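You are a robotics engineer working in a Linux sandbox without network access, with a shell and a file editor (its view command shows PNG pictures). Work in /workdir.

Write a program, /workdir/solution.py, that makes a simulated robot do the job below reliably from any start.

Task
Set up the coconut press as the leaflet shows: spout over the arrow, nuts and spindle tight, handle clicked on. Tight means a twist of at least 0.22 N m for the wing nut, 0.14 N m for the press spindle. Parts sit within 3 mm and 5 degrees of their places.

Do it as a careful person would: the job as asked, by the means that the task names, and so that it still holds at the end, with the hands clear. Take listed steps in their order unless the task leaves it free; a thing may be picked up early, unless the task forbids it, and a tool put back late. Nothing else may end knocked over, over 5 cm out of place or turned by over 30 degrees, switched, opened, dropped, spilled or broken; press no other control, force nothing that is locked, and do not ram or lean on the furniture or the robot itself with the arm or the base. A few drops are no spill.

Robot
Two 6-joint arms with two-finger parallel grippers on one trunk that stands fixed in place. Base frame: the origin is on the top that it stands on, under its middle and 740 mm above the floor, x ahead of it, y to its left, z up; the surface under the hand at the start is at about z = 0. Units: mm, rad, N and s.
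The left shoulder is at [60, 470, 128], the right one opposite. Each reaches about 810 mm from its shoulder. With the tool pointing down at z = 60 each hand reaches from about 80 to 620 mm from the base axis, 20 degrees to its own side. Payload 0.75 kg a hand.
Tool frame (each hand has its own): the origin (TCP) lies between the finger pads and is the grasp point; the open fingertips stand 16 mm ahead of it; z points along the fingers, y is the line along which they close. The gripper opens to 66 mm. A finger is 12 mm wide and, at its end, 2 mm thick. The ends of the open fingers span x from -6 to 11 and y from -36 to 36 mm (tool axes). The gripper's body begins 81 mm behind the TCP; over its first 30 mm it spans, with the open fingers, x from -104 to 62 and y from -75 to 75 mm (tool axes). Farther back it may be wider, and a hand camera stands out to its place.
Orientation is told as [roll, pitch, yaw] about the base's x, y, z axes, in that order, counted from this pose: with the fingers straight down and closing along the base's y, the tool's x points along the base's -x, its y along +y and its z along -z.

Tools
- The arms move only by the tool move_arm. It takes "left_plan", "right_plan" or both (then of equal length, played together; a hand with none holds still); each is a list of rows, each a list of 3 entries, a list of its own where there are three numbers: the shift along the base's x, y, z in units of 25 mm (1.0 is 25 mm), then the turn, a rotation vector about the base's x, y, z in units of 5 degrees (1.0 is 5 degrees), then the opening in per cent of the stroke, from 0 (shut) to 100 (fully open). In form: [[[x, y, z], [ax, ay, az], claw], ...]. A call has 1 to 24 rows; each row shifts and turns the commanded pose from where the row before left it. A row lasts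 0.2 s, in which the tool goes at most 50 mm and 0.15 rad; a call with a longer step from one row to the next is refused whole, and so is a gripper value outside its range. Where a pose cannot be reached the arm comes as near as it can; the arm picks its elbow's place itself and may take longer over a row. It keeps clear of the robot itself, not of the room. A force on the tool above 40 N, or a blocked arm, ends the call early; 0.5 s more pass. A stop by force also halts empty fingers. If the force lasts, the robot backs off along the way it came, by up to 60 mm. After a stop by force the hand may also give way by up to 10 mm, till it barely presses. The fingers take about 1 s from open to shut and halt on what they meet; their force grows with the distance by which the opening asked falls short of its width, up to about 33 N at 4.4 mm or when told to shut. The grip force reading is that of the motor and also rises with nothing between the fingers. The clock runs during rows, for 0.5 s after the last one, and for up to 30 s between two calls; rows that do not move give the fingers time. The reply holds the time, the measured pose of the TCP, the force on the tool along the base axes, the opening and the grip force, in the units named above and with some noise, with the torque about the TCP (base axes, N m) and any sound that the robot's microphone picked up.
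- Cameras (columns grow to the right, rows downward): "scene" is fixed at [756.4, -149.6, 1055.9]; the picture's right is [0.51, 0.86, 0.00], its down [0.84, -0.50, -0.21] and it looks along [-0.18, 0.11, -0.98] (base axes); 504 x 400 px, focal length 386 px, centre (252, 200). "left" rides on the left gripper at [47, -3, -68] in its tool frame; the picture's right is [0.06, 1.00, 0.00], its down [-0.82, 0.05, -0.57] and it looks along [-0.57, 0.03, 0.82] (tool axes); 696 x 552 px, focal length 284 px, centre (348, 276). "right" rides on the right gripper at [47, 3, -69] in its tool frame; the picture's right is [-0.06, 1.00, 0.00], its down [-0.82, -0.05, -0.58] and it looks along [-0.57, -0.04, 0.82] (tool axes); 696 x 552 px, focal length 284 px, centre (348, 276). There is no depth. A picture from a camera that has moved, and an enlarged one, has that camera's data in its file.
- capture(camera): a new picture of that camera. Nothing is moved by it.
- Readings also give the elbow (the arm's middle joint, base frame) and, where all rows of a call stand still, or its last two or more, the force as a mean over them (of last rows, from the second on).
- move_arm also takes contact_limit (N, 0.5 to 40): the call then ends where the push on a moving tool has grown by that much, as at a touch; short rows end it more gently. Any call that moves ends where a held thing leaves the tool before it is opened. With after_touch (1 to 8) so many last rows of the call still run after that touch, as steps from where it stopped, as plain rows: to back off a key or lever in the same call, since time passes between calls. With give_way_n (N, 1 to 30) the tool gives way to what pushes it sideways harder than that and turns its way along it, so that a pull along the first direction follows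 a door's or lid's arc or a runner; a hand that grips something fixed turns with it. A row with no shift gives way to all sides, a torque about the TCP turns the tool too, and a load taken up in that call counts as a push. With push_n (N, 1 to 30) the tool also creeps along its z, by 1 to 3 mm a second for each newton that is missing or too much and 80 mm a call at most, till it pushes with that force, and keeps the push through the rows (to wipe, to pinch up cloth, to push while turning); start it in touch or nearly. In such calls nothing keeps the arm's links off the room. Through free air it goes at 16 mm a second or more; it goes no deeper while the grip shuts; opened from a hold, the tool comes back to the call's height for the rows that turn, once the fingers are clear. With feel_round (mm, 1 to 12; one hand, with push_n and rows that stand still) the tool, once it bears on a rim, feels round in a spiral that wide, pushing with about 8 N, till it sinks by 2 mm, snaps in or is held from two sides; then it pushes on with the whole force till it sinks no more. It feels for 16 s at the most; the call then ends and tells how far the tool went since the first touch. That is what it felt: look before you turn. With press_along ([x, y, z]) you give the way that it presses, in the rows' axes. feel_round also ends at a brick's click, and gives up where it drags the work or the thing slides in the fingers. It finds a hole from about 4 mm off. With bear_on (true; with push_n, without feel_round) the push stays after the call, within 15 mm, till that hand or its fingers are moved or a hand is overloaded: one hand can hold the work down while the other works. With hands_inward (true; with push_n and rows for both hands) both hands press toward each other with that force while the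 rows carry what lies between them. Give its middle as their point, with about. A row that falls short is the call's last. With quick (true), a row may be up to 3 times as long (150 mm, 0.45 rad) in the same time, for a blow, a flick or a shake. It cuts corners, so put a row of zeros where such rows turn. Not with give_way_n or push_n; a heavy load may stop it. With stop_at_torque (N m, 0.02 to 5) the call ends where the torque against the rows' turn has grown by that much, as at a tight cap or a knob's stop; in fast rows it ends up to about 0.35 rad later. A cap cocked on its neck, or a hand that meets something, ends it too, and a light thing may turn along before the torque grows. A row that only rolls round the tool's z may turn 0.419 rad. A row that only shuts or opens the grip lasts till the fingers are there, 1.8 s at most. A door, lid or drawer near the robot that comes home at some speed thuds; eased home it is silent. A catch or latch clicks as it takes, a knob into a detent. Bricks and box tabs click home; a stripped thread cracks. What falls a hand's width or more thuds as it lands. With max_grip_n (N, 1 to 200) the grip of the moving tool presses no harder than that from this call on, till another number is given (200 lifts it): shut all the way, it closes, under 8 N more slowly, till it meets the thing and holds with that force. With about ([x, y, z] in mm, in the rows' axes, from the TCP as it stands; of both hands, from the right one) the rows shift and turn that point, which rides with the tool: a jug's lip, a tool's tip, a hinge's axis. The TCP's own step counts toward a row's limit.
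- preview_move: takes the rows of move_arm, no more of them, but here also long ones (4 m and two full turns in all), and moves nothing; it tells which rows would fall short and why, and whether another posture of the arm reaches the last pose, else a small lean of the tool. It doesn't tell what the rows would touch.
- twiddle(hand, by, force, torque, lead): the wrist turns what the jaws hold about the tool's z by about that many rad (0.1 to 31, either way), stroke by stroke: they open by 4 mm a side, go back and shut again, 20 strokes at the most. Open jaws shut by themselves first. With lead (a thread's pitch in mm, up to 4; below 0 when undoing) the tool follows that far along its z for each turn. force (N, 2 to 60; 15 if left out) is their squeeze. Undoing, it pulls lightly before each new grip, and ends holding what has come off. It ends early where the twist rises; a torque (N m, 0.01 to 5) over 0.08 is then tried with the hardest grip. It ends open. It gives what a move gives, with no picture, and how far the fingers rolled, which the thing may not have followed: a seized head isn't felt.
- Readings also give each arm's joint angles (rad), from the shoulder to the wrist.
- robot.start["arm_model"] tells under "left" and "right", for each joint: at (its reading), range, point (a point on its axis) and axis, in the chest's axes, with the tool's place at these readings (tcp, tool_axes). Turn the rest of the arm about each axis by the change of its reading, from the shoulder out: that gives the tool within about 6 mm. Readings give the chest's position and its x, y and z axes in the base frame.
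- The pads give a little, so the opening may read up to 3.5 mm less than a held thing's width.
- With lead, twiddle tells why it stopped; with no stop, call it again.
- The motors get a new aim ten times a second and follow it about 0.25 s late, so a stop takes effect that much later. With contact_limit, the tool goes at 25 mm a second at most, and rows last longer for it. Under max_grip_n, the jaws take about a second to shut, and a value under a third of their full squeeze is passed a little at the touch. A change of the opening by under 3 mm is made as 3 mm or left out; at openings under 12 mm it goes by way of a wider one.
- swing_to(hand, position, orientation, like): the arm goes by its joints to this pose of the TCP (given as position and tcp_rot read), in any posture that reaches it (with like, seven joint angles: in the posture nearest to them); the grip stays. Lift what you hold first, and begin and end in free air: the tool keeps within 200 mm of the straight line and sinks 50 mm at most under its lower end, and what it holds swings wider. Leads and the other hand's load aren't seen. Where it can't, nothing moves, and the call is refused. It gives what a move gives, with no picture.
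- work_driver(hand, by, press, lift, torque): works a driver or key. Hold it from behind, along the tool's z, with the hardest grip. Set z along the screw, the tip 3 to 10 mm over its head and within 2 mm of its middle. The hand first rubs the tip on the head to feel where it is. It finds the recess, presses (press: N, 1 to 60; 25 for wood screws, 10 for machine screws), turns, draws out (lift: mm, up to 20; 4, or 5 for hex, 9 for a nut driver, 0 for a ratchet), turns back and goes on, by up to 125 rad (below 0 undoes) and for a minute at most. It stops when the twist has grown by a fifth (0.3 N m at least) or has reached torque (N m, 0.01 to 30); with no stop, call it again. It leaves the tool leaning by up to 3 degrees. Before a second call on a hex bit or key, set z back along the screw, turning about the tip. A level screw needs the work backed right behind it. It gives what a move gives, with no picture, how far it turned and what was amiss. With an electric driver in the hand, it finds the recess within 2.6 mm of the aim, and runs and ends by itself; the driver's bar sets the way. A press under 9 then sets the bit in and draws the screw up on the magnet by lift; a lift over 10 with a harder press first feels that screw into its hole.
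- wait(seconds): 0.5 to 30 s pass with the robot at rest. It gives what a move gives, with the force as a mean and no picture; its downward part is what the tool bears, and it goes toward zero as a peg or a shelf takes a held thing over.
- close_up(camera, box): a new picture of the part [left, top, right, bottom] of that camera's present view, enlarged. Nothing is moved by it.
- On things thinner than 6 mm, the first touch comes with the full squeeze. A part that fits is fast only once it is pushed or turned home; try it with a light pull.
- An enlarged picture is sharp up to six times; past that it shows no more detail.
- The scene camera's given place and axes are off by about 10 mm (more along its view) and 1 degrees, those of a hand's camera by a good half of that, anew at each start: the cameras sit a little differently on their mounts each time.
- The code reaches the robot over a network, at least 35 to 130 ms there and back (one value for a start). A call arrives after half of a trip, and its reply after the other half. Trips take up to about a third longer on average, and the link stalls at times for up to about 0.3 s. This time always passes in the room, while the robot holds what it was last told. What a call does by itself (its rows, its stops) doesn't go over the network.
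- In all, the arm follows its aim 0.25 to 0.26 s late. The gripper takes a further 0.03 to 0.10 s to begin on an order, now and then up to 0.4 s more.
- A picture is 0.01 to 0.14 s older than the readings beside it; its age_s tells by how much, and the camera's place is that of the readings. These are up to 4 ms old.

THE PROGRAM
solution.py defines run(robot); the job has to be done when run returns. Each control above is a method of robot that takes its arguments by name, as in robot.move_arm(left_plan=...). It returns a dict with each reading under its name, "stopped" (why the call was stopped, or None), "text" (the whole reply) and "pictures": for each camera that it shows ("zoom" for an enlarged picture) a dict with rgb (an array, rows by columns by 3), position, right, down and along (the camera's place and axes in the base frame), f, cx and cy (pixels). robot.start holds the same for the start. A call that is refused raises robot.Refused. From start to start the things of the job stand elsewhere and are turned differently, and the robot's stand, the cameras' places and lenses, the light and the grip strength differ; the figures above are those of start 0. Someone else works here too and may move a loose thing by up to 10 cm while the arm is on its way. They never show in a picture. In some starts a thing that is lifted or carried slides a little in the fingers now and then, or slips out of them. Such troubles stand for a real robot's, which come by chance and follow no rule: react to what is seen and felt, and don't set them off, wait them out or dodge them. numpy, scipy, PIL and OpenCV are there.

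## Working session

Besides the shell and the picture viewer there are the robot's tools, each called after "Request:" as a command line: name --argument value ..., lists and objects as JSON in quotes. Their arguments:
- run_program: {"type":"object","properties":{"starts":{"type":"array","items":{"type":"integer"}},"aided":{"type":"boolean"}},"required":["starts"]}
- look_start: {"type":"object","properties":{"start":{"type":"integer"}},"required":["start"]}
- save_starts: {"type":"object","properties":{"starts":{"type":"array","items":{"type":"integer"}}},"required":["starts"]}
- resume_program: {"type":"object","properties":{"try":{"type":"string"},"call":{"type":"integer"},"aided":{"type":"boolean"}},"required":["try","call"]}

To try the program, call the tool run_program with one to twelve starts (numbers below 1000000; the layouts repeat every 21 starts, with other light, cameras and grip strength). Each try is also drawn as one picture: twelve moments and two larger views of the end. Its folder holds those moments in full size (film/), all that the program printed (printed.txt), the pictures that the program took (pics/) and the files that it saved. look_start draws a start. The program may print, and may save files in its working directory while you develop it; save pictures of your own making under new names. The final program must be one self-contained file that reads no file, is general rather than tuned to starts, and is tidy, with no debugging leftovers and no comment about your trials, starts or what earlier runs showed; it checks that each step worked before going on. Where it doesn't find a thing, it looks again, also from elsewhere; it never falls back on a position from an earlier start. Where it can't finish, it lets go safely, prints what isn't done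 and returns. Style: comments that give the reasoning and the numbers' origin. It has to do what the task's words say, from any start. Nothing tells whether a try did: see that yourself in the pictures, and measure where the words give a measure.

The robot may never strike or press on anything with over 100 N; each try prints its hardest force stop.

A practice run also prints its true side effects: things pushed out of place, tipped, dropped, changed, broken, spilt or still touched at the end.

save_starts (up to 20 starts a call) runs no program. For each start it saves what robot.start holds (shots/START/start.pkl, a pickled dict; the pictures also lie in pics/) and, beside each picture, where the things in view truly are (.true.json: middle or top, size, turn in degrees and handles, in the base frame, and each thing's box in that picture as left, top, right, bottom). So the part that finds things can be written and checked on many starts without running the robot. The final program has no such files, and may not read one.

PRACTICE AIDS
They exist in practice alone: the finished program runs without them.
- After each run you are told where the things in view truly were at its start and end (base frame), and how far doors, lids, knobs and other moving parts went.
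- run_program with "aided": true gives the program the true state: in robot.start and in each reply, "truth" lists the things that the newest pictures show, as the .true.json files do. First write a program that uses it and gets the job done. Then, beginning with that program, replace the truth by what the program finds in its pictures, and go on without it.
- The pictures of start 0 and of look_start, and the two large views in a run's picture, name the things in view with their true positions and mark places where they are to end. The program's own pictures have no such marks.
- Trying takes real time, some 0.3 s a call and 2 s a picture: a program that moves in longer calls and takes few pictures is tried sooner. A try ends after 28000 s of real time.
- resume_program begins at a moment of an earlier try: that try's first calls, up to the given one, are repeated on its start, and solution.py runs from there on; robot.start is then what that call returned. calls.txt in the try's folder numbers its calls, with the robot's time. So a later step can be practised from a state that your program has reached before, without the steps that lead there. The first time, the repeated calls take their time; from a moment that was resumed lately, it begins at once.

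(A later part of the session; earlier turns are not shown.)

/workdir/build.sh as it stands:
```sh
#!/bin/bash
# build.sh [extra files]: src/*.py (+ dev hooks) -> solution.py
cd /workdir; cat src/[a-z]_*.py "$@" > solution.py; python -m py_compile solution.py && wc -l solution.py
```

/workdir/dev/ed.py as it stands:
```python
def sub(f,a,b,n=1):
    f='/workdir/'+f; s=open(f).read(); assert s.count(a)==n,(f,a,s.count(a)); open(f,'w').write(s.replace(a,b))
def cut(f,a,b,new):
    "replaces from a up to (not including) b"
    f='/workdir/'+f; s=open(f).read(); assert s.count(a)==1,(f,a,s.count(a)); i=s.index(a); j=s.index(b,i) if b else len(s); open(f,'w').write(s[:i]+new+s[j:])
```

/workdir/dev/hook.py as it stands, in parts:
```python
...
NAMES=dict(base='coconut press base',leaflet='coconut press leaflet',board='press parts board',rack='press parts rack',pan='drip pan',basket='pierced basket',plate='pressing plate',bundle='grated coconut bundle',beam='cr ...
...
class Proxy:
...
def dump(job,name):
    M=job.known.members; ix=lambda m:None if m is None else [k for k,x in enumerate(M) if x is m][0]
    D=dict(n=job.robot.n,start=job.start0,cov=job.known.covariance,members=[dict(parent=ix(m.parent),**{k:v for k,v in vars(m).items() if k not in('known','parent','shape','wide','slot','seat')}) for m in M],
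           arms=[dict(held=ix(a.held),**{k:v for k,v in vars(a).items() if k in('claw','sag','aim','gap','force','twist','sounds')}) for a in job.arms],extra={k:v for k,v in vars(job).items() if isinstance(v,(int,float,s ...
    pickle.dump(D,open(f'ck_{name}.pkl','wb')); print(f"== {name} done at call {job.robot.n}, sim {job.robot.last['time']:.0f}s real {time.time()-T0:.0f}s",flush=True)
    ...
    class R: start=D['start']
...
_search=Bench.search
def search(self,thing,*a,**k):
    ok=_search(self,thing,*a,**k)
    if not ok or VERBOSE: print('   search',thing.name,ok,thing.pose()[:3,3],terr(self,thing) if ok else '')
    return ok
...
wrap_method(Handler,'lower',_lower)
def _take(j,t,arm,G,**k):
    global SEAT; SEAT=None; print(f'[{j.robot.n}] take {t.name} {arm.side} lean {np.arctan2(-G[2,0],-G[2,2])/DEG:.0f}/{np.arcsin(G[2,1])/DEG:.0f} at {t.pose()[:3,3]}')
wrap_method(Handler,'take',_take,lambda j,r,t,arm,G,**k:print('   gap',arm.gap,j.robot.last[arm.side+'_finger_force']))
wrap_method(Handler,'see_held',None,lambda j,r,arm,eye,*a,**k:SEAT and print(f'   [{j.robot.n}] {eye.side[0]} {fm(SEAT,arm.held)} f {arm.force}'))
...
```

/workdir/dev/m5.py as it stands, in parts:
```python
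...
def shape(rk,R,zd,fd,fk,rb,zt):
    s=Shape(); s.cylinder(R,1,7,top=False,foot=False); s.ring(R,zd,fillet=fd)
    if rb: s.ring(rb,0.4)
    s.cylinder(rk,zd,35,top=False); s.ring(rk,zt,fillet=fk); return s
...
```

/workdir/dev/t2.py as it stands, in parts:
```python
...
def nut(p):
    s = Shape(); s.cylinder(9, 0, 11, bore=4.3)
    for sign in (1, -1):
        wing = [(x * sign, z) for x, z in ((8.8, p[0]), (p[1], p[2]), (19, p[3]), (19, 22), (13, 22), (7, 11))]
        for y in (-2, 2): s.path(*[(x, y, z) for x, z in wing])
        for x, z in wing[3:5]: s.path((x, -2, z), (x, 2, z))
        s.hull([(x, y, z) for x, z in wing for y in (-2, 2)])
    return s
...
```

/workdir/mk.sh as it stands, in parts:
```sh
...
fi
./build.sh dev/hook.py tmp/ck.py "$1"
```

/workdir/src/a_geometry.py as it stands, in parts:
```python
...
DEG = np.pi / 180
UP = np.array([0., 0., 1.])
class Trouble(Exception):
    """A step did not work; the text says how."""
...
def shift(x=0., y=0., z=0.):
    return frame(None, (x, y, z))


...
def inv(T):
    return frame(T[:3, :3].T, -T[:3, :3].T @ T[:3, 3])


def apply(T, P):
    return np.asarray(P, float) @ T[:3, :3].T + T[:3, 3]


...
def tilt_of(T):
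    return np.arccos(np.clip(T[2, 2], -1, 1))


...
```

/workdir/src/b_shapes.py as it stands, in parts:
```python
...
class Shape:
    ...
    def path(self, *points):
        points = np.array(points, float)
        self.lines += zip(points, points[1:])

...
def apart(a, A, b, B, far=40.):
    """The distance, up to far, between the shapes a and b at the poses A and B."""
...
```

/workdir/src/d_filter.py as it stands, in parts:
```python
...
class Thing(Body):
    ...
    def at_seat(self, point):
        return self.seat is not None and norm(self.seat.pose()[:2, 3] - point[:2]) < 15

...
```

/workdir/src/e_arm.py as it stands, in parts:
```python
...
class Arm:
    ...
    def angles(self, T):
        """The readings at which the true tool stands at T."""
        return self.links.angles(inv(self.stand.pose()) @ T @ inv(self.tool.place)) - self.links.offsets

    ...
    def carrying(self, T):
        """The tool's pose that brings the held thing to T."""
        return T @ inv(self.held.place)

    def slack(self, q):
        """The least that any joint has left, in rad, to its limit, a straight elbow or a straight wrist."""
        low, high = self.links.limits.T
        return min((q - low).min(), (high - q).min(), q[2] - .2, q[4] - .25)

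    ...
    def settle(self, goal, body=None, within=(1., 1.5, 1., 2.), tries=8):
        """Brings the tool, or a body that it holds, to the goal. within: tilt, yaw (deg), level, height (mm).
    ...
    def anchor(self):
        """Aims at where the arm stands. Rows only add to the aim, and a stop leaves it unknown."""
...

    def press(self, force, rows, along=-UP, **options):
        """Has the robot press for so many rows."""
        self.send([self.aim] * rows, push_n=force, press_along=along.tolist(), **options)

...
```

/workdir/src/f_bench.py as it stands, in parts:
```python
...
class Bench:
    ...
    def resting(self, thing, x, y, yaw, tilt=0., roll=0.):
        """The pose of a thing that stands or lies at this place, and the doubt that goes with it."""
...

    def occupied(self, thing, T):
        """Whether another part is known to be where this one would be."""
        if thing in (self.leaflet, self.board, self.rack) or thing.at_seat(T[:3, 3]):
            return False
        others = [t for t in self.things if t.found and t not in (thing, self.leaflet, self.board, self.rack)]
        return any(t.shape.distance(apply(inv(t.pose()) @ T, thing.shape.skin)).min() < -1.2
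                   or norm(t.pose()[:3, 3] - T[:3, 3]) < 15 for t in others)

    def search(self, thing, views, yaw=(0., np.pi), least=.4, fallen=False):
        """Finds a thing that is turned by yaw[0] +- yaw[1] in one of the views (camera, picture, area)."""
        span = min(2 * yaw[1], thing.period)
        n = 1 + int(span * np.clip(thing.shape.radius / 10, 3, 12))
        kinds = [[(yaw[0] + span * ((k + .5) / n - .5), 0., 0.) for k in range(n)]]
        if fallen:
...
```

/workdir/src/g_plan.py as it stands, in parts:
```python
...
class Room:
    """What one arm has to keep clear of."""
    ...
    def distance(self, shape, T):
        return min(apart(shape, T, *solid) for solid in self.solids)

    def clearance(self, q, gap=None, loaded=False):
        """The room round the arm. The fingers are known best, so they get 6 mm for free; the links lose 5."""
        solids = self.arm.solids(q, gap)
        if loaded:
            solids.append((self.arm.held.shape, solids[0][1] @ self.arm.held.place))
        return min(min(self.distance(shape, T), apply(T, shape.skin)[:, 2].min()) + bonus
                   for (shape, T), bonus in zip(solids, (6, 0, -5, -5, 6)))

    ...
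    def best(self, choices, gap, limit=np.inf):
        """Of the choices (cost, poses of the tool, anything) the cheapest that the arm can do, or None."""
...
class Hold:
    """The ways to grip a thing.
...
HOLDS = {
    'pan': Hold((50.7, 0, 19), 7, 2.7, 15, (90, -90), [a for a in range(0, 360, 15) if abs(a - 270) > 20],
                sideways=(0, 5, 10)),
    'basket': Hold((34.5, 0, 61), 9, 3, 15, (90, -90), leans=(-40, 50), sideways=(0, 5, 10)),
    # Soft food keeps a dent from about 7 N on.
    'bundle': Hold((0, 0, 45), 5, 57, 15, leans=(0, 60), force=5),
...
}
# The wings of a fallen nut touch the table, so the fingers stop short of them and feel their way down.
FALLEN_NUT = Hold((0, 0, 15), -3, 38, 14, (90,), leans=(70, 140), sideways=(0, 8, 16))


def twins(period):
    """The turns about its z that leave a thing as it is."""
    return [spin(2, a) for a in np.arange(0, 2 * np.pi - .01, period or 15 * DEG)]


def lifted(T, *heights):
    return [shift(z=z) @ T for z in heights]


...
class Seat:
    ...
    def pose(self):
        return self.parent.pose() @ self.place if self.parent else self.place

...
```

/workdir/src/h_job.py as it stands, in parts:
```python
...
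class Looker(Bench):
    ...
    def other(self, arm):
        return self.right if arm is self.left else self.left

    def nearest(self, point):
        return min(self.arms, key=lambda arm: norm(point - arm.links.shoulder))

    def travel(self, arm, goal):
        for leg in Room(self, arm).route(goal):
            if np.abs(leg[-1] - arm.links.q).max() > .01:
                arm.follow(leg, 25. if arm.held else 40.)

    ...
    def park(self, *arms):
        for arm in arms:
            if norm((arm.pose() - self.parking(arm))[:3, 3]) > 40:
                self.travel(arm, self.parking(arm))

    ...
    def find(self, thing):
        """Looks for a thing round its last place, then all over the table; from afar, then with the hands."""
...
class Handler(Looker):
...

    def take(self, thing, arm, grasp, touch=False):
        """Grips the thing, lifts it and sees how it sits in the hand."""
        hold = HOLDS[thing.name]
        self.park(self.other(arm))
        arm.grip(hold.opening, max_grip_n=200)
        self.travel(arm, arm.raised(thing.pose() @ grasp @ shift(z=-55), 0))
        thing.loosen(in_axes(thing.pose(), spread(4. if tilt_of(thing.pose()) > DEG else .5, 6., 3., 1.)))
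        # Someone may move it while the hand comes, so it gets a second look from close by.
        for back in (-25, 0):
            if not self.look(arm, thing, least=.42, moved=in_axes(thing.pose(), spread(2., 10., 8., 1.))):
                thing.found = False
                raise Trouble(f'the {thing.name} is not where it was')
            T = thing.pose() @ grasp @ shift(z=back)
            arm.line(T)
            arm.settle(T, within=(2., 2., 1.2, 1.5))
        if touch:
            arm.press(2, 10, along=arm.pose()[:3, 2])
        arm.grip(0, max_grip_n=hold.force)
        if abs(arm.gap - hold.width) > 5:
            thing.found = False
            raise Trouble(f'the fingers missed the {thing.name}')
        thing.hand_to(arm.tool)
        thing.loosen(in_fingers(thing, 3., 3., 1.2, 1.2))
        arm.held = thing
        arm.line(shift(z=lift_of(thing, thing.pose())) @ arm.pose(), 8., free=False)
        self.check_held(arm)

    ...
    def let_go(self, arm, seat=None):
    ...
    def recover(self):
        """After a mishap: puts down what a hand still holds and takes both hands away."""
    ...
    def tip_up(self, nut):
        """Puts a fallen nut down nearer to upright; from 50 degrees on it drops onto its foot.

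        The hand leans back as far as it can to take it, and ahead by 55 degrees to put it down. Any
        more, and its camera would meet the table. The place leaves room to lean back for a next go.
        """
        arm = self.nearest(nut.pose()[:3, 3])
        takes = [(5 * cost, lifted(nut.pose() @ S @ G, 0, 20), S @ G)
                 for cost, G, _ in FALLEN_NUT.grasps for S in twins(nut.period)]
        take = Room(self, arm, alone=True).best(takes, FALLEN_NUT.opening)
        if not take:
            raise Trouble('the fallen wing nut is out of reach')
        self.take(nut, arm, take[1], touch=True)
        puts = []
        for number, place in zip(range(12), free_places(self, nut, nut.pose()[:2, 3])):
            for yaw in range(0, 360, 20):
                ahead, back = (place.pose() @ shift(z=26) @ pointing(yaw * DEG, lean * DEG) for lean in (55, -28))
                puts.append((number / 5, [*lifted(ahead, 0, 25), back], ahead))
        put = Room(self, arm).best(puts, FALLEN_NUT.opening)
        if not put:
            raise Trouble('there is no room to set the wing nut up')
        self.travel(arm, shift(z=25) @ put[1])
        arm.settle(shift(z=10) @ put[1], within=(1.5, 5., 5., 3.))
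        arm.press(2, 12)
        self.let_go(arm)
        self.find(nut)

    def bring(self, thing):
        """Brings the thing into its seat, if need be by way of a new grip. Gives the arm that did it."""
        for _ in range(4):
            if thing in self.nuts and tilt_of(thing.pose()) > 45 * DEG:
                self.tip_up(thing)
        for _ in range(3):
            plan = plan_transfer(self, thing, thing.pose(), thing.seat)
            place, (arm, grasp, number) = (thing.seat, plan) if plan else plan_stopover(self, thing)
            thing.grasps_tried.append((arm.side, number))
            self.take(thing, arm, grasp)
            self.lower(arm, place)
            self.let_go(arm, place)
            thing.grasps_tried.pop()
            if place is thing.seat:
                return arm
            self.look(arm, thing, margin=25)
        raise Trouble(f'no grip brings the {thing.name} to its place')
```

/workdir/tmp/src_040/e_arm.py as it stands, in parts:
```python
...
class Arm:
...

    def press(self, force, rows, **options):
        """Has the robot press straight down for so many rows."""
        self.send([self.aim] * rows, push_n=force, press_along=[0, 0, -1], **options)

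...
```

View /workdir/tmp/m.png

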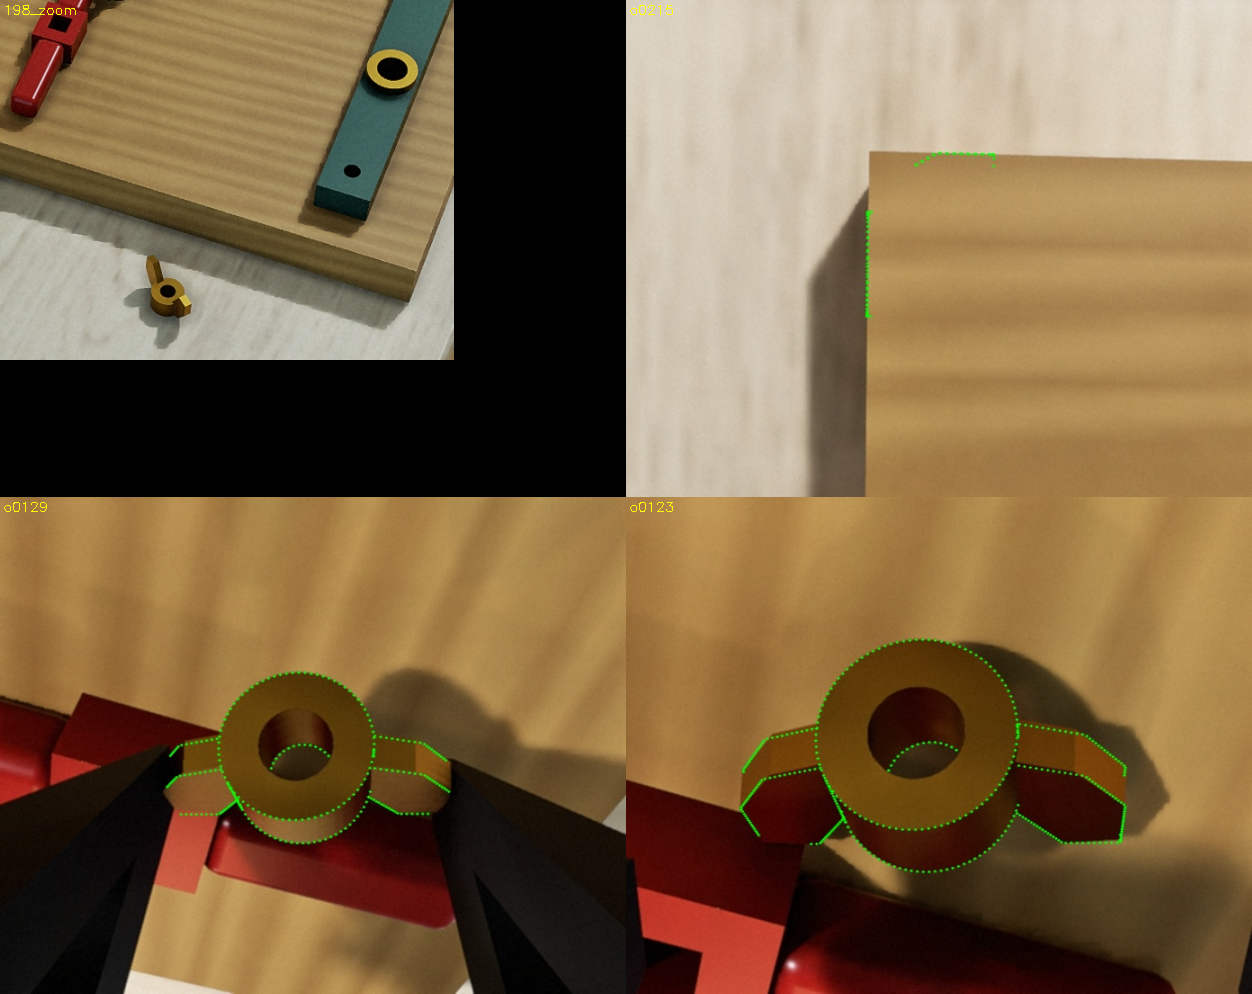

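```bash
cd /workdir && cat > tmp/e.py <<'E'
import sys; sys.path.insert(0,'dev')
from ed import *
cut('src/f_bench.py','    def occupied(self, thing, T):','    def search(self','''    def occupied(self, thing, T):
        """Whether another part or the rack is known to be where this thing would be."""
        def depth(other):
            return -other.shape.distance(apply(inv(other.pose()) @ T, thing.shape.skin)).min()

        if thing in (self.leaflet, self.board, self.rack) or thing.at_seat(T[:3, 3]):
            return False
        if self.rack.found and thing is not self.spindle and depth(self.rack) > 5:
            return True
        parts = [t for t in self.things if t.found and t not in (thing, self.leaflet, self.board, self.rack)]
        return any(depth(part) > 1.2 or norm((part.pose() - T)[:3, 3]) < 15 for part in parts)

''')
sub('src/h_job.py','''    def take(self, thing, arm, grasp, touch=False):
        """Grips the thing, lifts it and sees how it sits in the hand."""
        hold = HOLDS[thing.name]
''','''    def take(self, thing, arm, grasp, hold):
        """Grips the thing, lifts it and sees how it sits in the hand."""
''')
sub('src/h_job.py','        if touch:\n','        if hold is FALLEN_NUT:\n')
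sub('src/h_job.py','self.take(nut, arm, take[1], touch=True)','self.take(nut, arm, take[1], FALLEN_NUT)')
sub('src/h_job.py','self.take(thing, arm, grasp)','self.take(thing, arm, grasp, HOLDS[thing.name])')
sub('src/g_plan.py','leans=(70, 140), sideways=(0, 8, 16))','leans=(70, 140), sideways=(0, 8, 16), force=10)')
sub('dev/hook.py','def _take(j,t,arm,G,**k)','def _take(j,t,arm,G,*k)')
sub('dev/hook.py','lambda j,r,t,arm,G,**k','lambda j,r,t,arm,G,*k')
E
python tmp/e.py; cat > dev/r18.py <<'E'
def truth_of(j,t):
    j.robot.capture(camera='scene')
    return [(x['centre'],x['yaw'],x['tilt']) for x in j.robot.truth if x['name']==NAMES[t.name]]
def topple(j,t,rng,area,z,tilts,leans=(.15,1.1)):
    H=HOLDS[t.name]; arm=j.nearest(t.pose()[:3,3])
    b=Room(j,arm,alone=True).best([(20*(1-abs(G[2,0])),lifted(t.pose()@S@G,0,20),S@G) for c,G,_ in H.grasps if leans[0]<abs(G[2,0])<leans[1] and abs(G[2,1])<.01 for S in twins(t.period)],H.opening)
    j.take(t,arm,b[1],H); R=Room(j,arm)
    for k in range(20000):
        T=shift(z=z)@j.resting(t,rng.uniform(*area[:2]),rng.uniform(*area[2:]),rng.uniform(0,6.3),rng.uniform(*tilts)*DEG,rng.uniform(-.3,.3)+np.pi*rng.integers(2) if t.period==np.pi else rng.uniform(0,6.3))[0]
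        q=arm.angles(arm.carrying(T))
        if arm.slack(q)>.2 and R.clearance(q,loaded=True)>z+5 and min(apart(t.shape,T,o.shape,o.pose()) for o in j.things if o not in(t,j.rack,j.board))>25: break
    else: raise Trouble('no pose')
    j.travel(arm,shift(z=20)@arm.carrying(T)); arm.settle(T,t); j.let_go(arm); j.park(arm); print('TOPPLED',truth_of(j,t))
def script(j):
    for a in j.arms: a.anchor()
    rng=np.random.default_rng(SEED)
    for n in range(7):
        t=j.nuts[0]
        try:
            if t.found and tilt_of(t.pose())<.7: topple(j,t,rng,(500,600,230,400),6,(75,105))
            j.find(t); dump(j,f'top{n}')
            for k in range(4):
                if tilt_of(t.pose())>.7: print('   roll',np.arcsin(t.pose()[2,0])/DEG); j.tip_up(t); print('TIPPED',truth_of(j,t))
        except Trouble as e:
            print('Mishap',e); j.recover()
SEED=2
E
./mk.sh dev/r18.py runs/043_start22/ck_0prep.pkl
```

```text
resume at call 86
2285 solution.py
```

Request:
resume_program --try "043_start22" --call 86 --aided true

```text
start 22: the program ran to its end; ended at 778 s after 284 calls; force stops 5, the hardest at 49 N; side effects: none; picture: runs/052_start22/film.png
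truly, at the start (base frame, mm): coconut press base middle [530.0, 59.0, 80.0], turned 88.0 degrees; drip pan middle [599.0, -180.0, 23.0], turned 90.0 degrees; pierced basket middle [399.0, -335.0, 45.0], turned -38.0 degrees; grated coconut bundle middle [646.0, -292.0, 38.0], turned 78.0 degrees; pressing plate middle [527.0, -306.0, 28.0], turned 15.0 degrees; cross beam middle [656.0, 329.0, 41.0], turned 92.0 degrees; wing nut middle [578.0, 262.0, 40.0], turned 92.0 degrees; wing nut middle [576.0, 336.0, 40.0], turned 92.0 degrees; press spindle middle [493.0, 404.0, 49.0], turned 92.0 degrees; red press handle middle [477.0, 293.0, 37.0], turned 92.0 degrees; coconut press leaflet middle [178.0, 41.0, 133.0], turned 88.0 degrees; press parts board middle [530.0, -235.0, 5.0], turned 90.0 degrees; press parts rack middle [555.0, 346.0, 15.0], turned 92.0 degrees
truly, at the end (base frame, mm): coconut press base middle [349.0, 27.0, 80.0], turned 88.0 degrees; drip pan middle [599.0, -180.0, 23.0], turned 90.0 degrees; pierced basket middle [399.0, -335.0, 45.0], turned -38.0 degrees; grated coconut bundle middle [646.0, -292.0, 38.0], turned 78.0 degrees; pressing plate middle [527.0, -306.0, 28.0], turned 15.0 degrees; cross beam middle [656.0, 329.0, 41.0], turned 92.0 degrees; wing nut middle [578.0, 262.0, 40.0], turned 92.0 degrees; wing nut middle [324.0, 407.0, 11.0], turned -67.0 degrees; press spindle middle [493.0, 404.0, 49.0], turned 92.0 degrees; red press handle middle [477.0, 293.0, 37.0], turned 92.0 degrees; press parts rack middle [555.0, 346.0, 15.0], turned 92.0 degrees; press parts board middle [530.0, -235.0, 5.0], turned 90.0 degrees
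```

```bash
cd /workdir && cut -c1-160 runs/052_start22/printed.txt | grep -vE "sees|pressed|gap|roll|done at" | head -90
```

```text
[88] take wing nut left lean 35/0 at [576.9 334.2  29. ]
TOPPLED [([578.0, 262.0, 40.0], 92.0, 0), ([572.0, 400.0, 37.0], -158.0, 122)]
[113] find wing nut
   found [576.7 389.9  42.1]  err [ 1.2 -1.5 -0.8] yaw 0.3 tilt 122.3/122
[119] take wing nut left lean 120/0 at [576.7 389.9  42.1]
[146] find wing nut
   found [351.5 423.2   8.6]  err [1.6 0.8 0.2] yaw 20.1 tilt 92.4/90
TIPPED [([578.0, 262.0, 40.0], 92.0, 0), ([339.0, 423.0, 8.0], -93.0, 90)]
[156] take wing nut left lean 90/0 at [351.5 423.2   8.6]
Mishap the fingers missed the wing nut
[183] recover
[190] find wing nut
   found [347.6 406.3   8.6]  err [1.8 0.8 0.5] yaw 20.4 tilt 90.4/90
[195] take wing nut left lean 80/8 at [347.6 406.3   8.6]
   [206] STOPPED stopped in row 1 (left hand): the force on the tool passed its limit at 48 N (the readings are from after the stop); the commanded pose is now 
Mishap the left arm was stopped in row 1 (left hand): the force on the tool passed its limit at 48 N (the readings are from after the stop); the commanded pose 
[207] recover
[214] find wing nut
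   found [347.6 406.3   8.7]  err [1.9 0.8 0.6] yaw 20.3 tilt 90.5/90
[219] take wing nut left lean 80/8 at [347.6 406.3   8.7]
   [231] STOPPED stopped in row 1 (left hand): the force on the tool passed its limit at 43 N (the readings are from after the stop); the commanded pose is now 
Mishap the left arm was stopped in row 1 (left hand): the force on the tool passed its limit at 43 N (the readings are from after the stop); the commanded pose 
[232] recover
[239] find wing nut
   found [347.7 406.4   8.7]  err [2.  0.9 0.6] yaw 20.4 tilt 90.4/90
[244] take wing nut left lean 80/8 at [347.7 406.4   8.7]
   [256] STOPPED stopped in row 1 (left hand): the force on the tool passed its limit at 45 N (the readings are from after the stop); the commanded pose is now 
Mishap the left arm was stopped in row 1 (left hand): the force on the tool passed its limit at 45 N (the readings are from after the stop); the commanded pose 
[257] recover
[264] find wing nut
   found [347.7 406.5   8.6]  err [2.  1.  0.6] yaw 20.3 tilt 90.3/90
[270] take wing nut left lean 80/8 at [347.7 406.5   8.6]
   [290] STOPPED stopped in row 1 (left hand): the force on the tool passed its limit at 41 N (the readings are from after the stop); the commanded pose is now 
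Mishap the left arm was stopped in row 1 (left hand): the force on the tool passed its limit at 41 N (the readings are from after the stop); the commanded pose 
[291] recover
[298] find wing nut
   found [347.6 406.6   8.7]  err [1.9 1.  0.6] yaw 20.3 tilt 90.4/90
[303] take wing nut left lean 80/8 at [347.6 406.6   8.7]
   [323] STOPPED stopped in row 1 (left hand): the force on the tool passed its limit at 49 N (the readings are from after the stop); the commanded pose is now 
Mishap the left arm was stopped in row 1 (left hand): the force on the tool passed its limit at 49 N (the readings are from after the stop); the commanded pose 
[324] recover
[332] find wing nut
   found [347.7 406.5   8.7]  err [2.  1.  0.6] yaw 20.2 tilt 90.3/90
[338] take wing nut left lean 80/8 at [347.7 406.5   8.7]
   [362] STOPPED stopped in row 1 (left hand): the held thing left the tool; the commanded pose is now the measured one
Mishap the left arm was stopped in row 1 (left hand): the held thing left the tool; the commanded pose is now the measured one
[363] recover
                                                                                                                                                                
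```

```bash
cd /workdir && awk '$1>=160 && $1<=207' runs/052_start22/trace.txt | cut -c1-130; sed -n '/\[156\] take/,/\[207\] recover/p' runs/052_start22/printed.txt | cut -c1-200
```

```text
160 left rows 24 p [319.7 436.9  81.9] f [-3.5 -0.5 -0.7] tq [0.01, 0.02, -0.09] gap 51.9 0.0
161 left rows 20 p [331.3 444.3  73.3] f [-2.3 -0.9 -0.2] tq [0.04, 0.0, -0.08] gap 51.9 0.1
163 left rows 3 p [336.7 433.3  49. ] f [1.2 0.3 1.2] tq [-0.03, 0.01, -0.08] gap 51.9 0.1
164 left rows 1 p [333.8 433.   48.8] f [ 0.6  0.1 -1.8] tq [0.0, 0.01, 0.0] gap 51.9 0.1
165 left rows 1 p [336.8 434.2  53.5] f [ 3.   0.  -1.3] tq [-0.05, 0.03, -0.02] gap 51.9 0.0
166 left rows 1 p [333.8 434.3  47. ] f [-0.6  0.8  0.7] tq [0.06, -0.05, 0.04] gap 51.9 0.1
167 left rows 1 p [335.9 435.1  51.9] f [ 3.2  0.4 -0.5] tq [0.01, 0.08, -0.01] gap 51.9 0.0
168 left rows 1 p [333.2 434.1  47.9] f [-0.8 -0.8  0.8] tq [0.04, -0.06, -0.06] gap 51.9 0.0
169 left rows 1 p [335.6 434.6  51.6] f [ 1.7 -1.2 -1.9] tq [0.03, 0.03, 0.03] gap 51.9 0.0
170 left rows 1 p [335.2 434.   48.9] f [-0.8  0.   0.4] tq [0.0, 0.02, 0.04] gap 51.9 0.1
172 left rows 2 p [333.5 428.4  27.3] f [-2.9  2.4 11.7] tq [0.29, 0.08, 0.13] gap 51.6 0.1
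173 left rows 1 p [333.6 428.4  27.3] f [-5.7  3.8 15.8] tq [0.49, -0.07, 0.14] gap 51.9 0.0
174 left rows 1 p [333.7 428.6  27.6] f [-7.4  4.8 17.6] tq [0.59, -0.01, 0.22] gap 51.9 0.2
175 left rows 1 p [333.8 428.3  27.3] f [-6.3  5.8 12.7] tq [0.35, 0.0, 0.11] gap 51.9 0.0
176 left rows 1 p [333.5 428.4  27.3] f [-11.6   7.4  22. ] tq [0.72, 0.05, 0.38] gap 51.9 0.0
177 left rows 1 p [333.5 428.5  27.3] f [-11.    7.4  19. ] tq [0.57, 0.12, 0.2] gap 51.9 0.1
178 left rows 1 p [333.4 428.2  26.9] f [-13.3   9.3  22.1] tq [0.59, 0.24, 0.35] gap 51.9 0.0
179 left rows 1 p [333.4 428.1  26.9] f [-16.6  11.6  29.2] tq [0.97, 0.09, 0.58] gap 51.9 0.1
180 left rows 1 p [333.4 428.2  27. ] f [-18.7  12.3  31.3] tq [1.04, 0.17, 0.58] gap 52.2 0.1
181 left rows 10 p [335.6 420.9  29.7] f [-1.4 -0.3  1.4] tq [0.07, 0.01, 0.03] gap 51.9 0.0
183 left rows 1 p [339.5 410.5  26.4] f [-0.4  0.6  4.2] tq [-0.15, -0.06, -0.01] gap 22.3 8.6
185 left rows 1 p [342.5 399.3  23.8] f [-1.9  0.1  9.2] tq [0.11, -0.02, -0.07] gap 29.6 0.0
186 left rows 5 p [343.2 404.   62.1] f [-0.9 -1.3 -2.6] tq [-0.03, -0.08, -0.02] gap 30.2 0.0
187 left rows 24 p [339.6 440.  156.5] f [-0.8 -0.1 -1.7] tq [-0.03, -0.04, 0.1] gap 30.2 0.1
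188 left rows 23 p [300.7 489.3 255. ] f [-0.3  0.4 -1.9] tq [-0.02, -0.03, 0.02] gap 30.2 0.1
189 left rows 1 p [300.2 492.2 256.1] f [ 0.1 -0.7 -2.6] tq [-0.02, -0.03, -0.05] gap 30.2 0.0
192 left rows 24 p [309.5 444.5 191.4] f [ 2.3 -0.9  1.9] tq [0.01, 0.04, 0.07] gap 30.2 0.1
193 left rows 20 p [298.3 401.6 139.4] f [ 1.9 -0.5  0.5] tq [-0.04, 0.06, 0.01] gap 30.2 0.0
194 left rows 1 p [297.6 401.  139.1] f [ 1.1 -0.1  0.3] tq [0.01, 0.05, 0.03] gap 66.1 0.1
196 left rows 1 p [297.4 400.6 139.1] f [ 0.4 -1.1 -0.2] tq [-0.05, -0.09, 0.0] gap 51.9 0.0
197 left rows 24 p [296.2 402.9 111.9] f [-0.2 -0.2  0.6] tq [0.0, -0.04, -0.05] gap 51.9 0.0
198 left rows 24 p [298.1 407.1  96.1] f [ 0.9 -0.3 -0.1] tq [0.03, 0.0, -0.05] gap 51.9 0.0
199 left rows 24 p [304.1 412.1  80.6] f [ 0.2 -0.3  1. ] tq [0.02, 0.05, -0.08] gap 51.9 0.0
200 left rows 21 p [310.9 421.6  70.1] f [ 0.6 -0.9  1.2] tq [0.02, 0.04, -0.05] gap 51.9 0.1
201 left rows 1 p [311.2 420.6  76.3] f [ 2.3  1.4 -0.6] tq [-0.01, -0.05, 0.03] gap 51.9 0.1
203 left rows 4 p [317.  412.   45.7] f [0.9 0.3 1.2] tq [0.02, 0.04, -0.02] gap 51.9 0.1
205 left rows 2 p [323.  406.6  26. ] f [-14.4   7.   27.5] tq [0.71, 0.49, 0.22] gap 51.6 0.0
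206 left rows 1 p [322.9 406.5  26.3] f [-1.1  0.2  4.3] tq [0.1, -0.04, 0.01] gap 51.6 0.0
[156] take wing nut left lean 90/0 at [351.5 423.2   8.6]
   [162] left sees wing nut 0.75 n313 moved [-2.5  0.7 -0.8] [ 0.4 -0.9  1.6] err [0.3 0.3 0.3] yaw 19.1 tilt 89.8/90
   [182] pressed 2 {'along': array([-0. , -0.3, -0.9])}
Mishap the fingers missed the wing nut
[183] recover
[190] find wing nut
   [195] left sees wing nut 0.72 n247 moved [ 0.6 -0.1 -0.3] [-1.2 -1.3 -0. ] err [1.8 0.8 0.5] yaw 20.4 tilt 90.4/90
   found [347.6 406.3   8.6]  err [1.8 0.8 0.5] yaw 20.4 tilt 90.4/90
== top1 done at call 195, sim 404s real 211s
   roll 20.131816269076975
[195] take wing nut left lean 80/8 at [347.6 406.3   8.6]
   [206] STOPPED stopped in row 1 (left hand): the force on the tool passed its limit at 48 N (the readings are from after the stop); the commanded pose is now the measured one
Mishap the left arm was stopped in row 1 (left hand): the force on the tool passed its limit at 48 N (the readings are from after the stop); the commanded pose is now the measured one
[207] recover
```

```bash
cd /workdir && cat > tmp/e.py <<'E'
import sys; sys.path.insert(0,'dev')
from ed import *
sub('src/h_job.py','''        arm = self.nearest(nut.pose()[:3, 3])
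        takes = [(5 * cost, lifted(nut.pose() @ S @ G, 0, 20), S @ G)
                 for cost, G, _ in FALLEN_NUT.grasps for S in twins(nut.period)]
''','''        arm, takes = self.nearest(nut.pose()[:3, 3]), []
        for (_, G, _), S in itertools.product(FALLEN_NUT.grasps, twins(nut.period)):
            T = shift(z=10) @ nut.pose() @ S @ G  # its wings touch the table, so the fingers stop short of them
            takes.append((10 * abs(T[2, 1]) - 7 * tilt_of(G), lifted(T, 0, 20), inv(nut.pose()) @ T))
''')
sub('src/h_job.py','arm.press(2, 10, along=arm.pose()[:3, 2])','arm.press(2, 8)')
cut('src/g_plan.py','# The wings of a fallen nut','\n\ndef twins','''FALLEN_NUT = Hold((0, 0, 16), 3, 38, 12, (90,), leans=(70, 140), sideways=(0, 10), force=12)
''')
sub('src/e_arm.py','def press(self, force, rows, along=-UP, **options):\n        """Has the robot press for','def press(self, force, rows, **options):\n        """Has the robot press down for')
sub('src/e_arm.py','press_along=along.tolist()','press_along=[0, 0, -1]')
E
python tmp/e.py; ./mk.sh dev/r18.py runs/043_start22/ck_0prep.pkl
```

```text
resume at call 86
2285 solution.py
```

Request:
resume_program --try "043_start22" --call 86 --aided true

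```text
start 22: the program ran to its end; ended at 725 s after 289 calls; force stops 0; side effects: none; picture: runs/053_start22/film.png
truly, at the start (base frame, mm): coconut press base middle [530.0, 59.0, 80.0], turned 88.0 degrees; drip pan middle [599.0, -180.0, 23.0], turned 90.0 degrees; pierced basket middle [399.0, -335.0, 45.0], turned -38.0 degrees; grated coconut bundle middle [646.0, -292.0, 38.0], turned 78.0 degrees; pressing plate middle [527.0, -306.0, 28.0], turned 15.0 degrees; cross beam middle [656.0, 329.0, 41.0], turned 92.0 degrees; wing nut middle [578.0, 262.0, 40.0], turned 92.0 degrees; wing nut middle [576.0, 336.0, 40.0], turned 92.0 degrees; press spindle middle [493.0, 404.0, 49.0], turned 92.0 degrees; red press handle middle [477.0, 293.0, 37.0], turned 92.0 degrees; coconut press leaflet middle [178.0, 41.0, 133.0], turned 88.0 degrees; press parts board middle [530.0, -235.0, 5.0], turned 90.0 degrees; press parts rack middle [555.0, 346.0, 15.0], turned 92.0 degrees
truly, at the end (base frame, mm): coconut press base middle [349.0, 27.0, 80.0], turned 88.0 degrees; drip pan middle [599.0, -180.0, 23.0], turned 90.0 degrees; pierced basket middle [399.0, -335.0, 45.0], turned -38.0 degrees; grated coconut bundle middle [646.0, -292.0, 38.0], turned 78.0 degrees; pressing plate middle [527.0, -306.0, 28.0], turned 15.0 degrees; cross beam middle [656.0, 329.0, 41.0], turned 92.0 degrees; wing nut middle [578.0, 262.0, 40.0], turned 92.0 degrees; wing nut middle [583.0, 376.0, 37.0], turned 42.0 degrees; press spindle middle [493.0, 404.0, 49.0], turned 92.0 degrees; red press handle middle [477.0, 293.0, 37.0], turned 92.0 degrees; press parts rack middle [555.0, 346.0, 15.0], turned 92.0 degrees; press parts board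 middle [530.0, -235.0, 5.0], turned 90.0 degrees
```

```bash
cd /workdir && cut -c1-160 runs/053_start22/printed.txt | grep -vE "sees|pressed|gap|roll|done at|find|found" | head -90
```

```text
[88] take wing nut left lean 35/0 at [576.9 334.2  29. ]
TOPPLED [([578.0, 262.0, 40.0], 92.0, 0), ([567.0, 331.0, 37.0], -5.0, 122)]
[116] take wing nut left lean 70/0 at [568.9 339.3  42.2]
TIPPED [([578.0, 262.0, 40.0], 92.0, 0), ([416.0, 430.0, 40.0], -23.0, 0)]
[154] take wing nut left lean 60/0 at [417.5 430.7  29. ]
TOPPLED [([578.0, 262.0, 40.0], 92.0, 0), ([576.0, 345.0, 37.0], -39.0, 122)]
[181] take wing nut left lean 100/-0 at [571.5 337.6  42.2]
   [202] STOPPED stopped in row 4 (left hand): the held thing left the tool; the commanded pose is now the measured one
Mishap the left arm was stopped in row 4 (left hand): the held thing left the tool; the commanded pose is now the measured one
[203] recover
[214] take wing nut left lean 50/0 at [563.1 329.9  29. ]
TOPPLED [([578.0, 262.0, 40.0], 92.0, 0), ([578.0, 336.0, 37.0], 158.0, 122)]
[244] take wing nut left lean 80/0 at [575.3 326.7  42.2]
TIPPED [([578.0, 262.0, 40.0], 92.0, 0), ([419.0, 435.0, 40.0], -22.0, 0)]
[276] take wing nut left lean 60/0 at [421.8 435.6  29. ]
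TOPPLED [([578.0, 262.0, 40.0], 92.0, 0), ([570.0, 366.0, 37.0], 4.0, 90)]
[304] take wing nut left lean 70/10 at [570.6 376.3  37.6]
Mishap the fingers missed the wing nut
[319] recover
[331] take wing nut left lean 70/-10 at [575.6 378.5  37.6]
Mishap the fingers missed the wing nut
[344] recover
[355] take wing nut left lean 70/10 at [574.7 381.2  37.6]
Mishap the fingers missed the wing nut
[369] recover
                                                                                                                                                                
```

```bash
cd /workdir && awk '($1>=309 && $1<=320)||($1>=338 && $1<=345)||($1>=194 && $1<=203)' runs/053_start22/trace.txt | cut -c1-130; sed -n '/\[304\] take/,/\[344\] recover/p' runs/053_start22/printed.txt | cut -c1-200; ls runs/053_start22/o03[1-4]*
```

```text
194 left rows 2 p [583.6 356.   52.3] f [ 6.9 -0.7 -0.1] tq [0.04, 0.0, -0.02] gap 49.6 0.1
195 left rows 1 p [584.  353.8  50.6] f [-2.5  0.7 -1.2] tq [0.05, 0.02, 0.01] gap 49.6 0.1
196 left rows 1 p [587.7 354.7  53.1] f [ 5.2 -0.5 -0.1] tq [-0.09, 0.01, -0.04] gap 49.6 0.1
197 left rows 1 p [585.7 355.2  54.5] f [-4.5 -0.2 -0.8] tq [-0.03, -0.09, -0.03] gap 49.6 0.0
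198 left rows 1 p [585.9 354.7  57. ] f [-4.1  0.2 -1.3] tq [0.03, -0.02, 0.01] gap 49.6 0.0
199 left rows 8 p [588.5 354.4  50.2] f [ 3.2 -1.4  0.9] tq [-0.01, 0.05, 0.02] gap 49.6 0.0
201 left rows 1 p [589.1 354.2  49.6] f [ 6.7 -2.   0.3] tq [0.01, -0.01, 0.0] gap 35.7 9.7
202 left rows 5 p [591.5 353.9  67.5] f [ 3.5 -0.3  0.8] tq [0.02, 0.04, 0.02] gap 18.0 0.1
310 left rows 4 p [558.  348.6  73.9] f [-4.1  1.7  0.9] tq [0.02, 0.03, 0.08] gap 49.9 0.1
311 left rows 1 p [556.8 349.3  73.8] f [ 2.5 -0.9  0.5] tq [0.04, -0.03, 0.0] gap 49.9 0.1
313 left rows 3 p [566.3 357.4  50.1] f [-2.6  0.5  0.5] tq [0.02, 0.06, -0.03] gap 49.9 0.1
314 left rows 1 p [567.7 357.   55.5] f [ 4.2 -1.8 -1.5] tq [0.08, 0.0, 0.05] gap 49.9 0.0
315 left rows 1 p [566.4 356.7  52.1] f [ 3.5 -1.5  0.1] tq [0.02, 0.06, 0.03] gap 49.9 0.1
316 left rows 1 p [564.7 358.   51.9] f [ 1.2 -0.1 -0.8] tq [-0.04, -0.05, 0.03] gap 49.9 0.0
317 left rows 8 p [567.1 357.9  50.1] f [-0.2 -1.6  6. ] tq [0.03, 0.21, 0.07] gap 49.9 0.1
319 left rows 1 p [566.5 358.2  50.2] f [ 2.3 -1.5 -0.3] tq [0.0, 0.02, 0.01] gap 0.0 9.4
338 left rows 1 p [575.4 349.9  75.8] f [ 2.  -0.3 -0.4] tq [0.08, -0.02, 0.05] gap 49.9 0.0
340 left rows 3 p [578.8 358.3  56.2] f [ 0.6 -0.9  1.3] tq [-0.03, 0.06, -0.06] gap 49.9 0.1
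341 left rows 1 p [579.9 359.7  53.2] f [ 3.9 -1.6 -0.4] tq [0.01, 0.05, -0.03] gap 49.9 0.0
342 left rows 8 p [580.  359.5  51.3] f [ 1.5 -2.2  4.1] tq [-0.07, 0.11, -0.05] gap 49.9 0.1
344 left rows 1 p [578.9 359.9  51.6] f [-2.7 -0.3 -0.6] tq [-0.03, -0.03, 0.06] gap 0.0 7.9
[304] take wing nut left lean 70/10 at [570.6 376.3  37.6]
   [318] pressed 2 {}
Mishap the fingers missed the wing nut
[319] recover
[325] find wing nut
   found [575.6 378.5  37.6]  err [ 1.1 -0.9  0.6] yaw 19.7 tilt 90.1/90
== top5 done at call 331, sim 645s real 398s
   roll 20.182326159557356
[331] take wing nut left lean 70/-10 at [575.6 378.5  37.6]
   [336] left sees wing nut 0.73 n320 moved [-0.1 -0.1  2. ] [ 0.8 -0.4 -1.2] err [1.4 0.4 0.5] yaw 21.3 tilt 90.1/90
   [343] pressed 2 {}
Mishap the fingers missed the wing nut
[344] recover
runs/053_start22/o0312.jpg
runs/053_start22/o0331.jpg
runs/053_start22/o0336.jpg
runs/053_start22/o0339.jpg
```

```bash
cd /workdir
./build.sh; awk 'length>120{print FILENAME": "FNR": "length}' src/*.py; cat src/a_geometry.py | head -50
```

```text
2130 solution.py
src/c_vision.py: 96: 121
src/f_bench.py: 43: 121
src/g_plan.py: 176: 121
src/h_job.py: 193: 121
src/i_press.py: 293: 123
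"""Sets up the coconut press: pan, basket, bundle, plate, beam, wing nuts, spindle, handle.

Every part is found by fitting its known edges to the pictures. One Kalman filter holds the
parts' poses together with the errors of the cameras and of the arms' readings, so each look
also calibrates the robot. Lengths are in mm; angles are in rad unless a name says deg.
"""
import functools
import itertools

import cv2
import numpy as np
from numpy.linalg import norm
from scipy.spatial import ConvexHull, KDTree
from scipy.spatial.transform import Rotation

DEG = np.pi / 180
UP = np.array([0., 0., 1.])


class Trouble(Exception):
    """A step did not work; the text says how."""


# ---------------------------------------------------------------- geometry

def unit(v):
    v = np.asarray(v, float)
    return v / np.maximum(norm(v, axis=-1, keepdims=True), 1e-12)


def frame(R=None, p=(0, 0, 0)):
    T = np.eye(4)
    if R is not None:
        T[:3, :3] = R
    T[:3, 3] = p
    return T


def shift(x=0., y=0., z=0.):
    return frame(None, (x, y, z))


def spin(axis, angle):
    """A turn about the x, y or z axis (0, 1, 2)."""
    i, j = (axis + 1) % 3, (axis + 2) % 3
    T = np.eye(4)
    T[i, i] = T[j, j] = np.cos(angle)
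    T[j, i] = np.sin(angle)
    T[i, j] = -T[j, i]
    return T
```

Request:
run_program --starts '[31,33]'

```text
start 31: the program ran to its end; ended at 1261 s after 908 calls; force stops 0; side effects: none; picture: runs/054_start31/film.png
truly, at the start (base frame, mm): coconut press base middle [524.0, 72.0, 80.0], turned 104.0 degrees; drip pan middle [613.0, -196.0, 23.0], turned -92.0 degrees; pierced basket middle [363.0, -362.0, 40.0], turned -90.0 degrees; grated coconut bundle middle [498.0, -329.0, 38.0], turned -78.0 degrees; pressing plate middle [622.0, -323.0, 28.0], turned 4.0 degrees; cross beam middle [654.0, 337.0, 41.0], turned 92.0 degrees; wing nut middle [577.0, 270.0, 40.0], turned 92.0 degrees; wing nut middle [574.0, 344.0, 40.0], turned 92.0 degrees; press spindle middle [491.0, 412.0, 49.0], turned 92.0 degrees; red press handle middle [475.0, 301.0, 37.0], turned 92.0 degrees; coconut press leaflet middle [196.0, 71.0, 133.0], turned 96.0 degrees; press parts board middle [530.0, -235.0, 5.0], turned 90.0 degrees
truly, at the end (base frame, mm): coconut press base middle [375.0, 30.0, 80.0], turned 94.0 degrees; drip pan middle [389.0, 31.0, 31.0], turned 94.0 degrees; pierced basket middle [375.0, 31.0, 57.0], turned -73.0 degrees; pressing plate middle [374.0, 30.0, 95.0], turned 38.0 degrees; cross beam middle [376.0, 30.0, 145.0], turned 94.0 degrees; wing nut middle [370.0, 102.0, 162.0], turned 25.0 degrees; wing nut middle [380.0, -42.0, 162.0], turned -26.0 degrees; press spindle middle [376.0, 30.0, 158.0], turned 63.0 degrees; red press handle middle [376.0, 30.0, 196.0], turned 152.0 degrees; press parts rack middle [554.0, 354.0, 15.0], turned 92.0 degrees; press parts board middle [530.0, -235.0, 5.0],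 turned 90.0 degrees
The press is set up.

start 33: the program ran to its end; ended at 1268 s after 887 calls; force stops 0; side effects: none; picture: runs/054_start33/film.png
truly, at the start (base frame, mm): coconut press base middle [527.0, 70.0, 80.0], turned 97.0 degrees; drip pan middle [573.0, -201.0, 23.0], turned 175.0 degrees; pierced basket middle [480.0, -328.0, 45.0], turned 89.0 degrees; grated coconut bundle middle [384.0, -326.0, 28.0], turned 16.0 degrees; pressing plate middle [573.0, -356.0, 28.0], turned 102.0 degrees; cross beam middle [652.0, 314.0, 41.0], turned 85.0 degrees; wing nut middle [567.0, 256.0, 40.0], turned 85.0 degrees; wing nut middle [574.0, 331.0, 40.0], turned 85.0 degrees; press spindle middle [500.0, 408.0, 49.0], turned 85.0 degrees; red press handle middle [470.0, 300.0, 37.0], turned 85.0 degrees; coconut press leaflet middle [178.0, 47.0, 133.0], turned 86.0 degrees; press parts rack middle [555.0, 343.0, 15.0], turned 85.0 degrees; press parts board middle [566.0, -259.0, 5.0], turned 89.0 degrees
truly, at the end (base frame, mm): coconut press base middle [347.0, 22.0, 80.0], turned 84.0 degrees; drip pan middle [362.0, 21.0, 31.0], turned 84.0 degrees; pierced basket middle [347.0, 23.0, 57.0], turned 161.0 degrees; pressing plate middle [347.0, 22.0, 95.0], turned 130.0 degrees; cross beam middle [347.0, 22.0, 145.0], turned 84.0 degrees; wing nut middle [354.0, 94.0, 162.0], turned 11.0 degrees; wing nut middle [339.0, -49.0, 162.0], turned 10.0 degrees; press spindle middle [347.0, 22.0, 158.0], turned 56.0 degrees; red press handle middle [347.0, 22.0, 196.0], turned 147.0 degrees; press parts rack middle [555.0, 343.0, 15.0], turned 85.0 degrees; press parts board middle [566.0, -259.0, 5.0], turned 89.0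 degrees
The press is set up.
```

View /workdir/runs/054_start31/film.png

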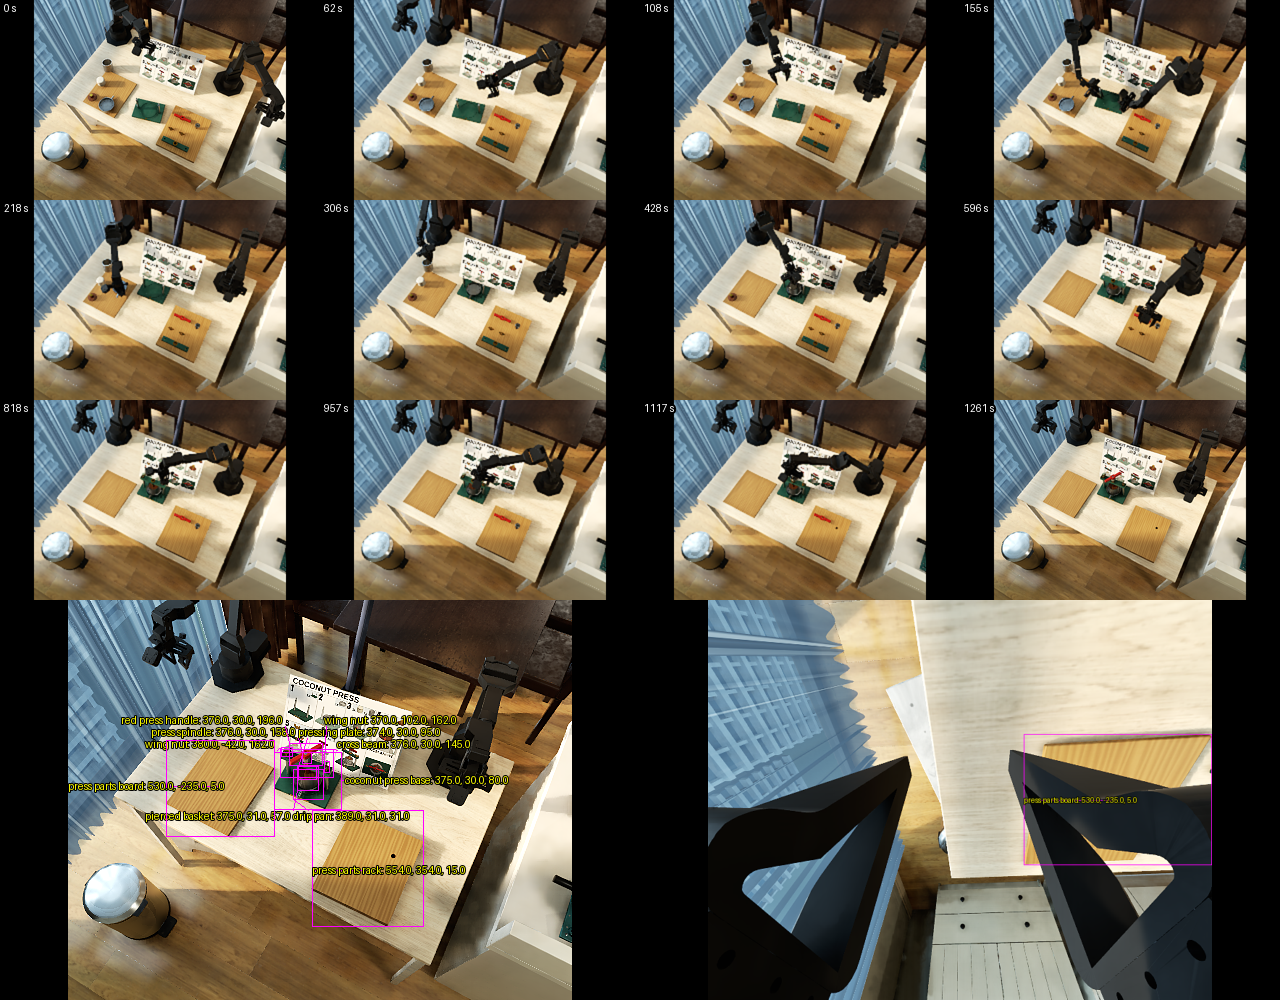

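```bash
cd /workdir && cp solution.py tmp/solution_054.py; ls start0/pics pics shots/0 shots/0/pics; ls runs | head -20
```

```text
pics:

shots/0:
pics
start.pkl

shots/0/pics:
000_left.json
000_left.png
000_left.true.json
000_right.json
000_right.png
000_right.true.json
000_scene.json
000_scene.png
000_scene.true.json

start0/pics:
000_left.json
000_left.png
000_right.json
000_right.png
000_scene.json
000_scene.png
002_start1
003_start2
004_start2
005_start0
006_start2
007_start0
008_start0
009_start0
009_start4
010_start2
011_start0
012_start0
012_start2
013_start1
013_start10
013_start11
013_start12
013_start13
013_start3
013_start4
```

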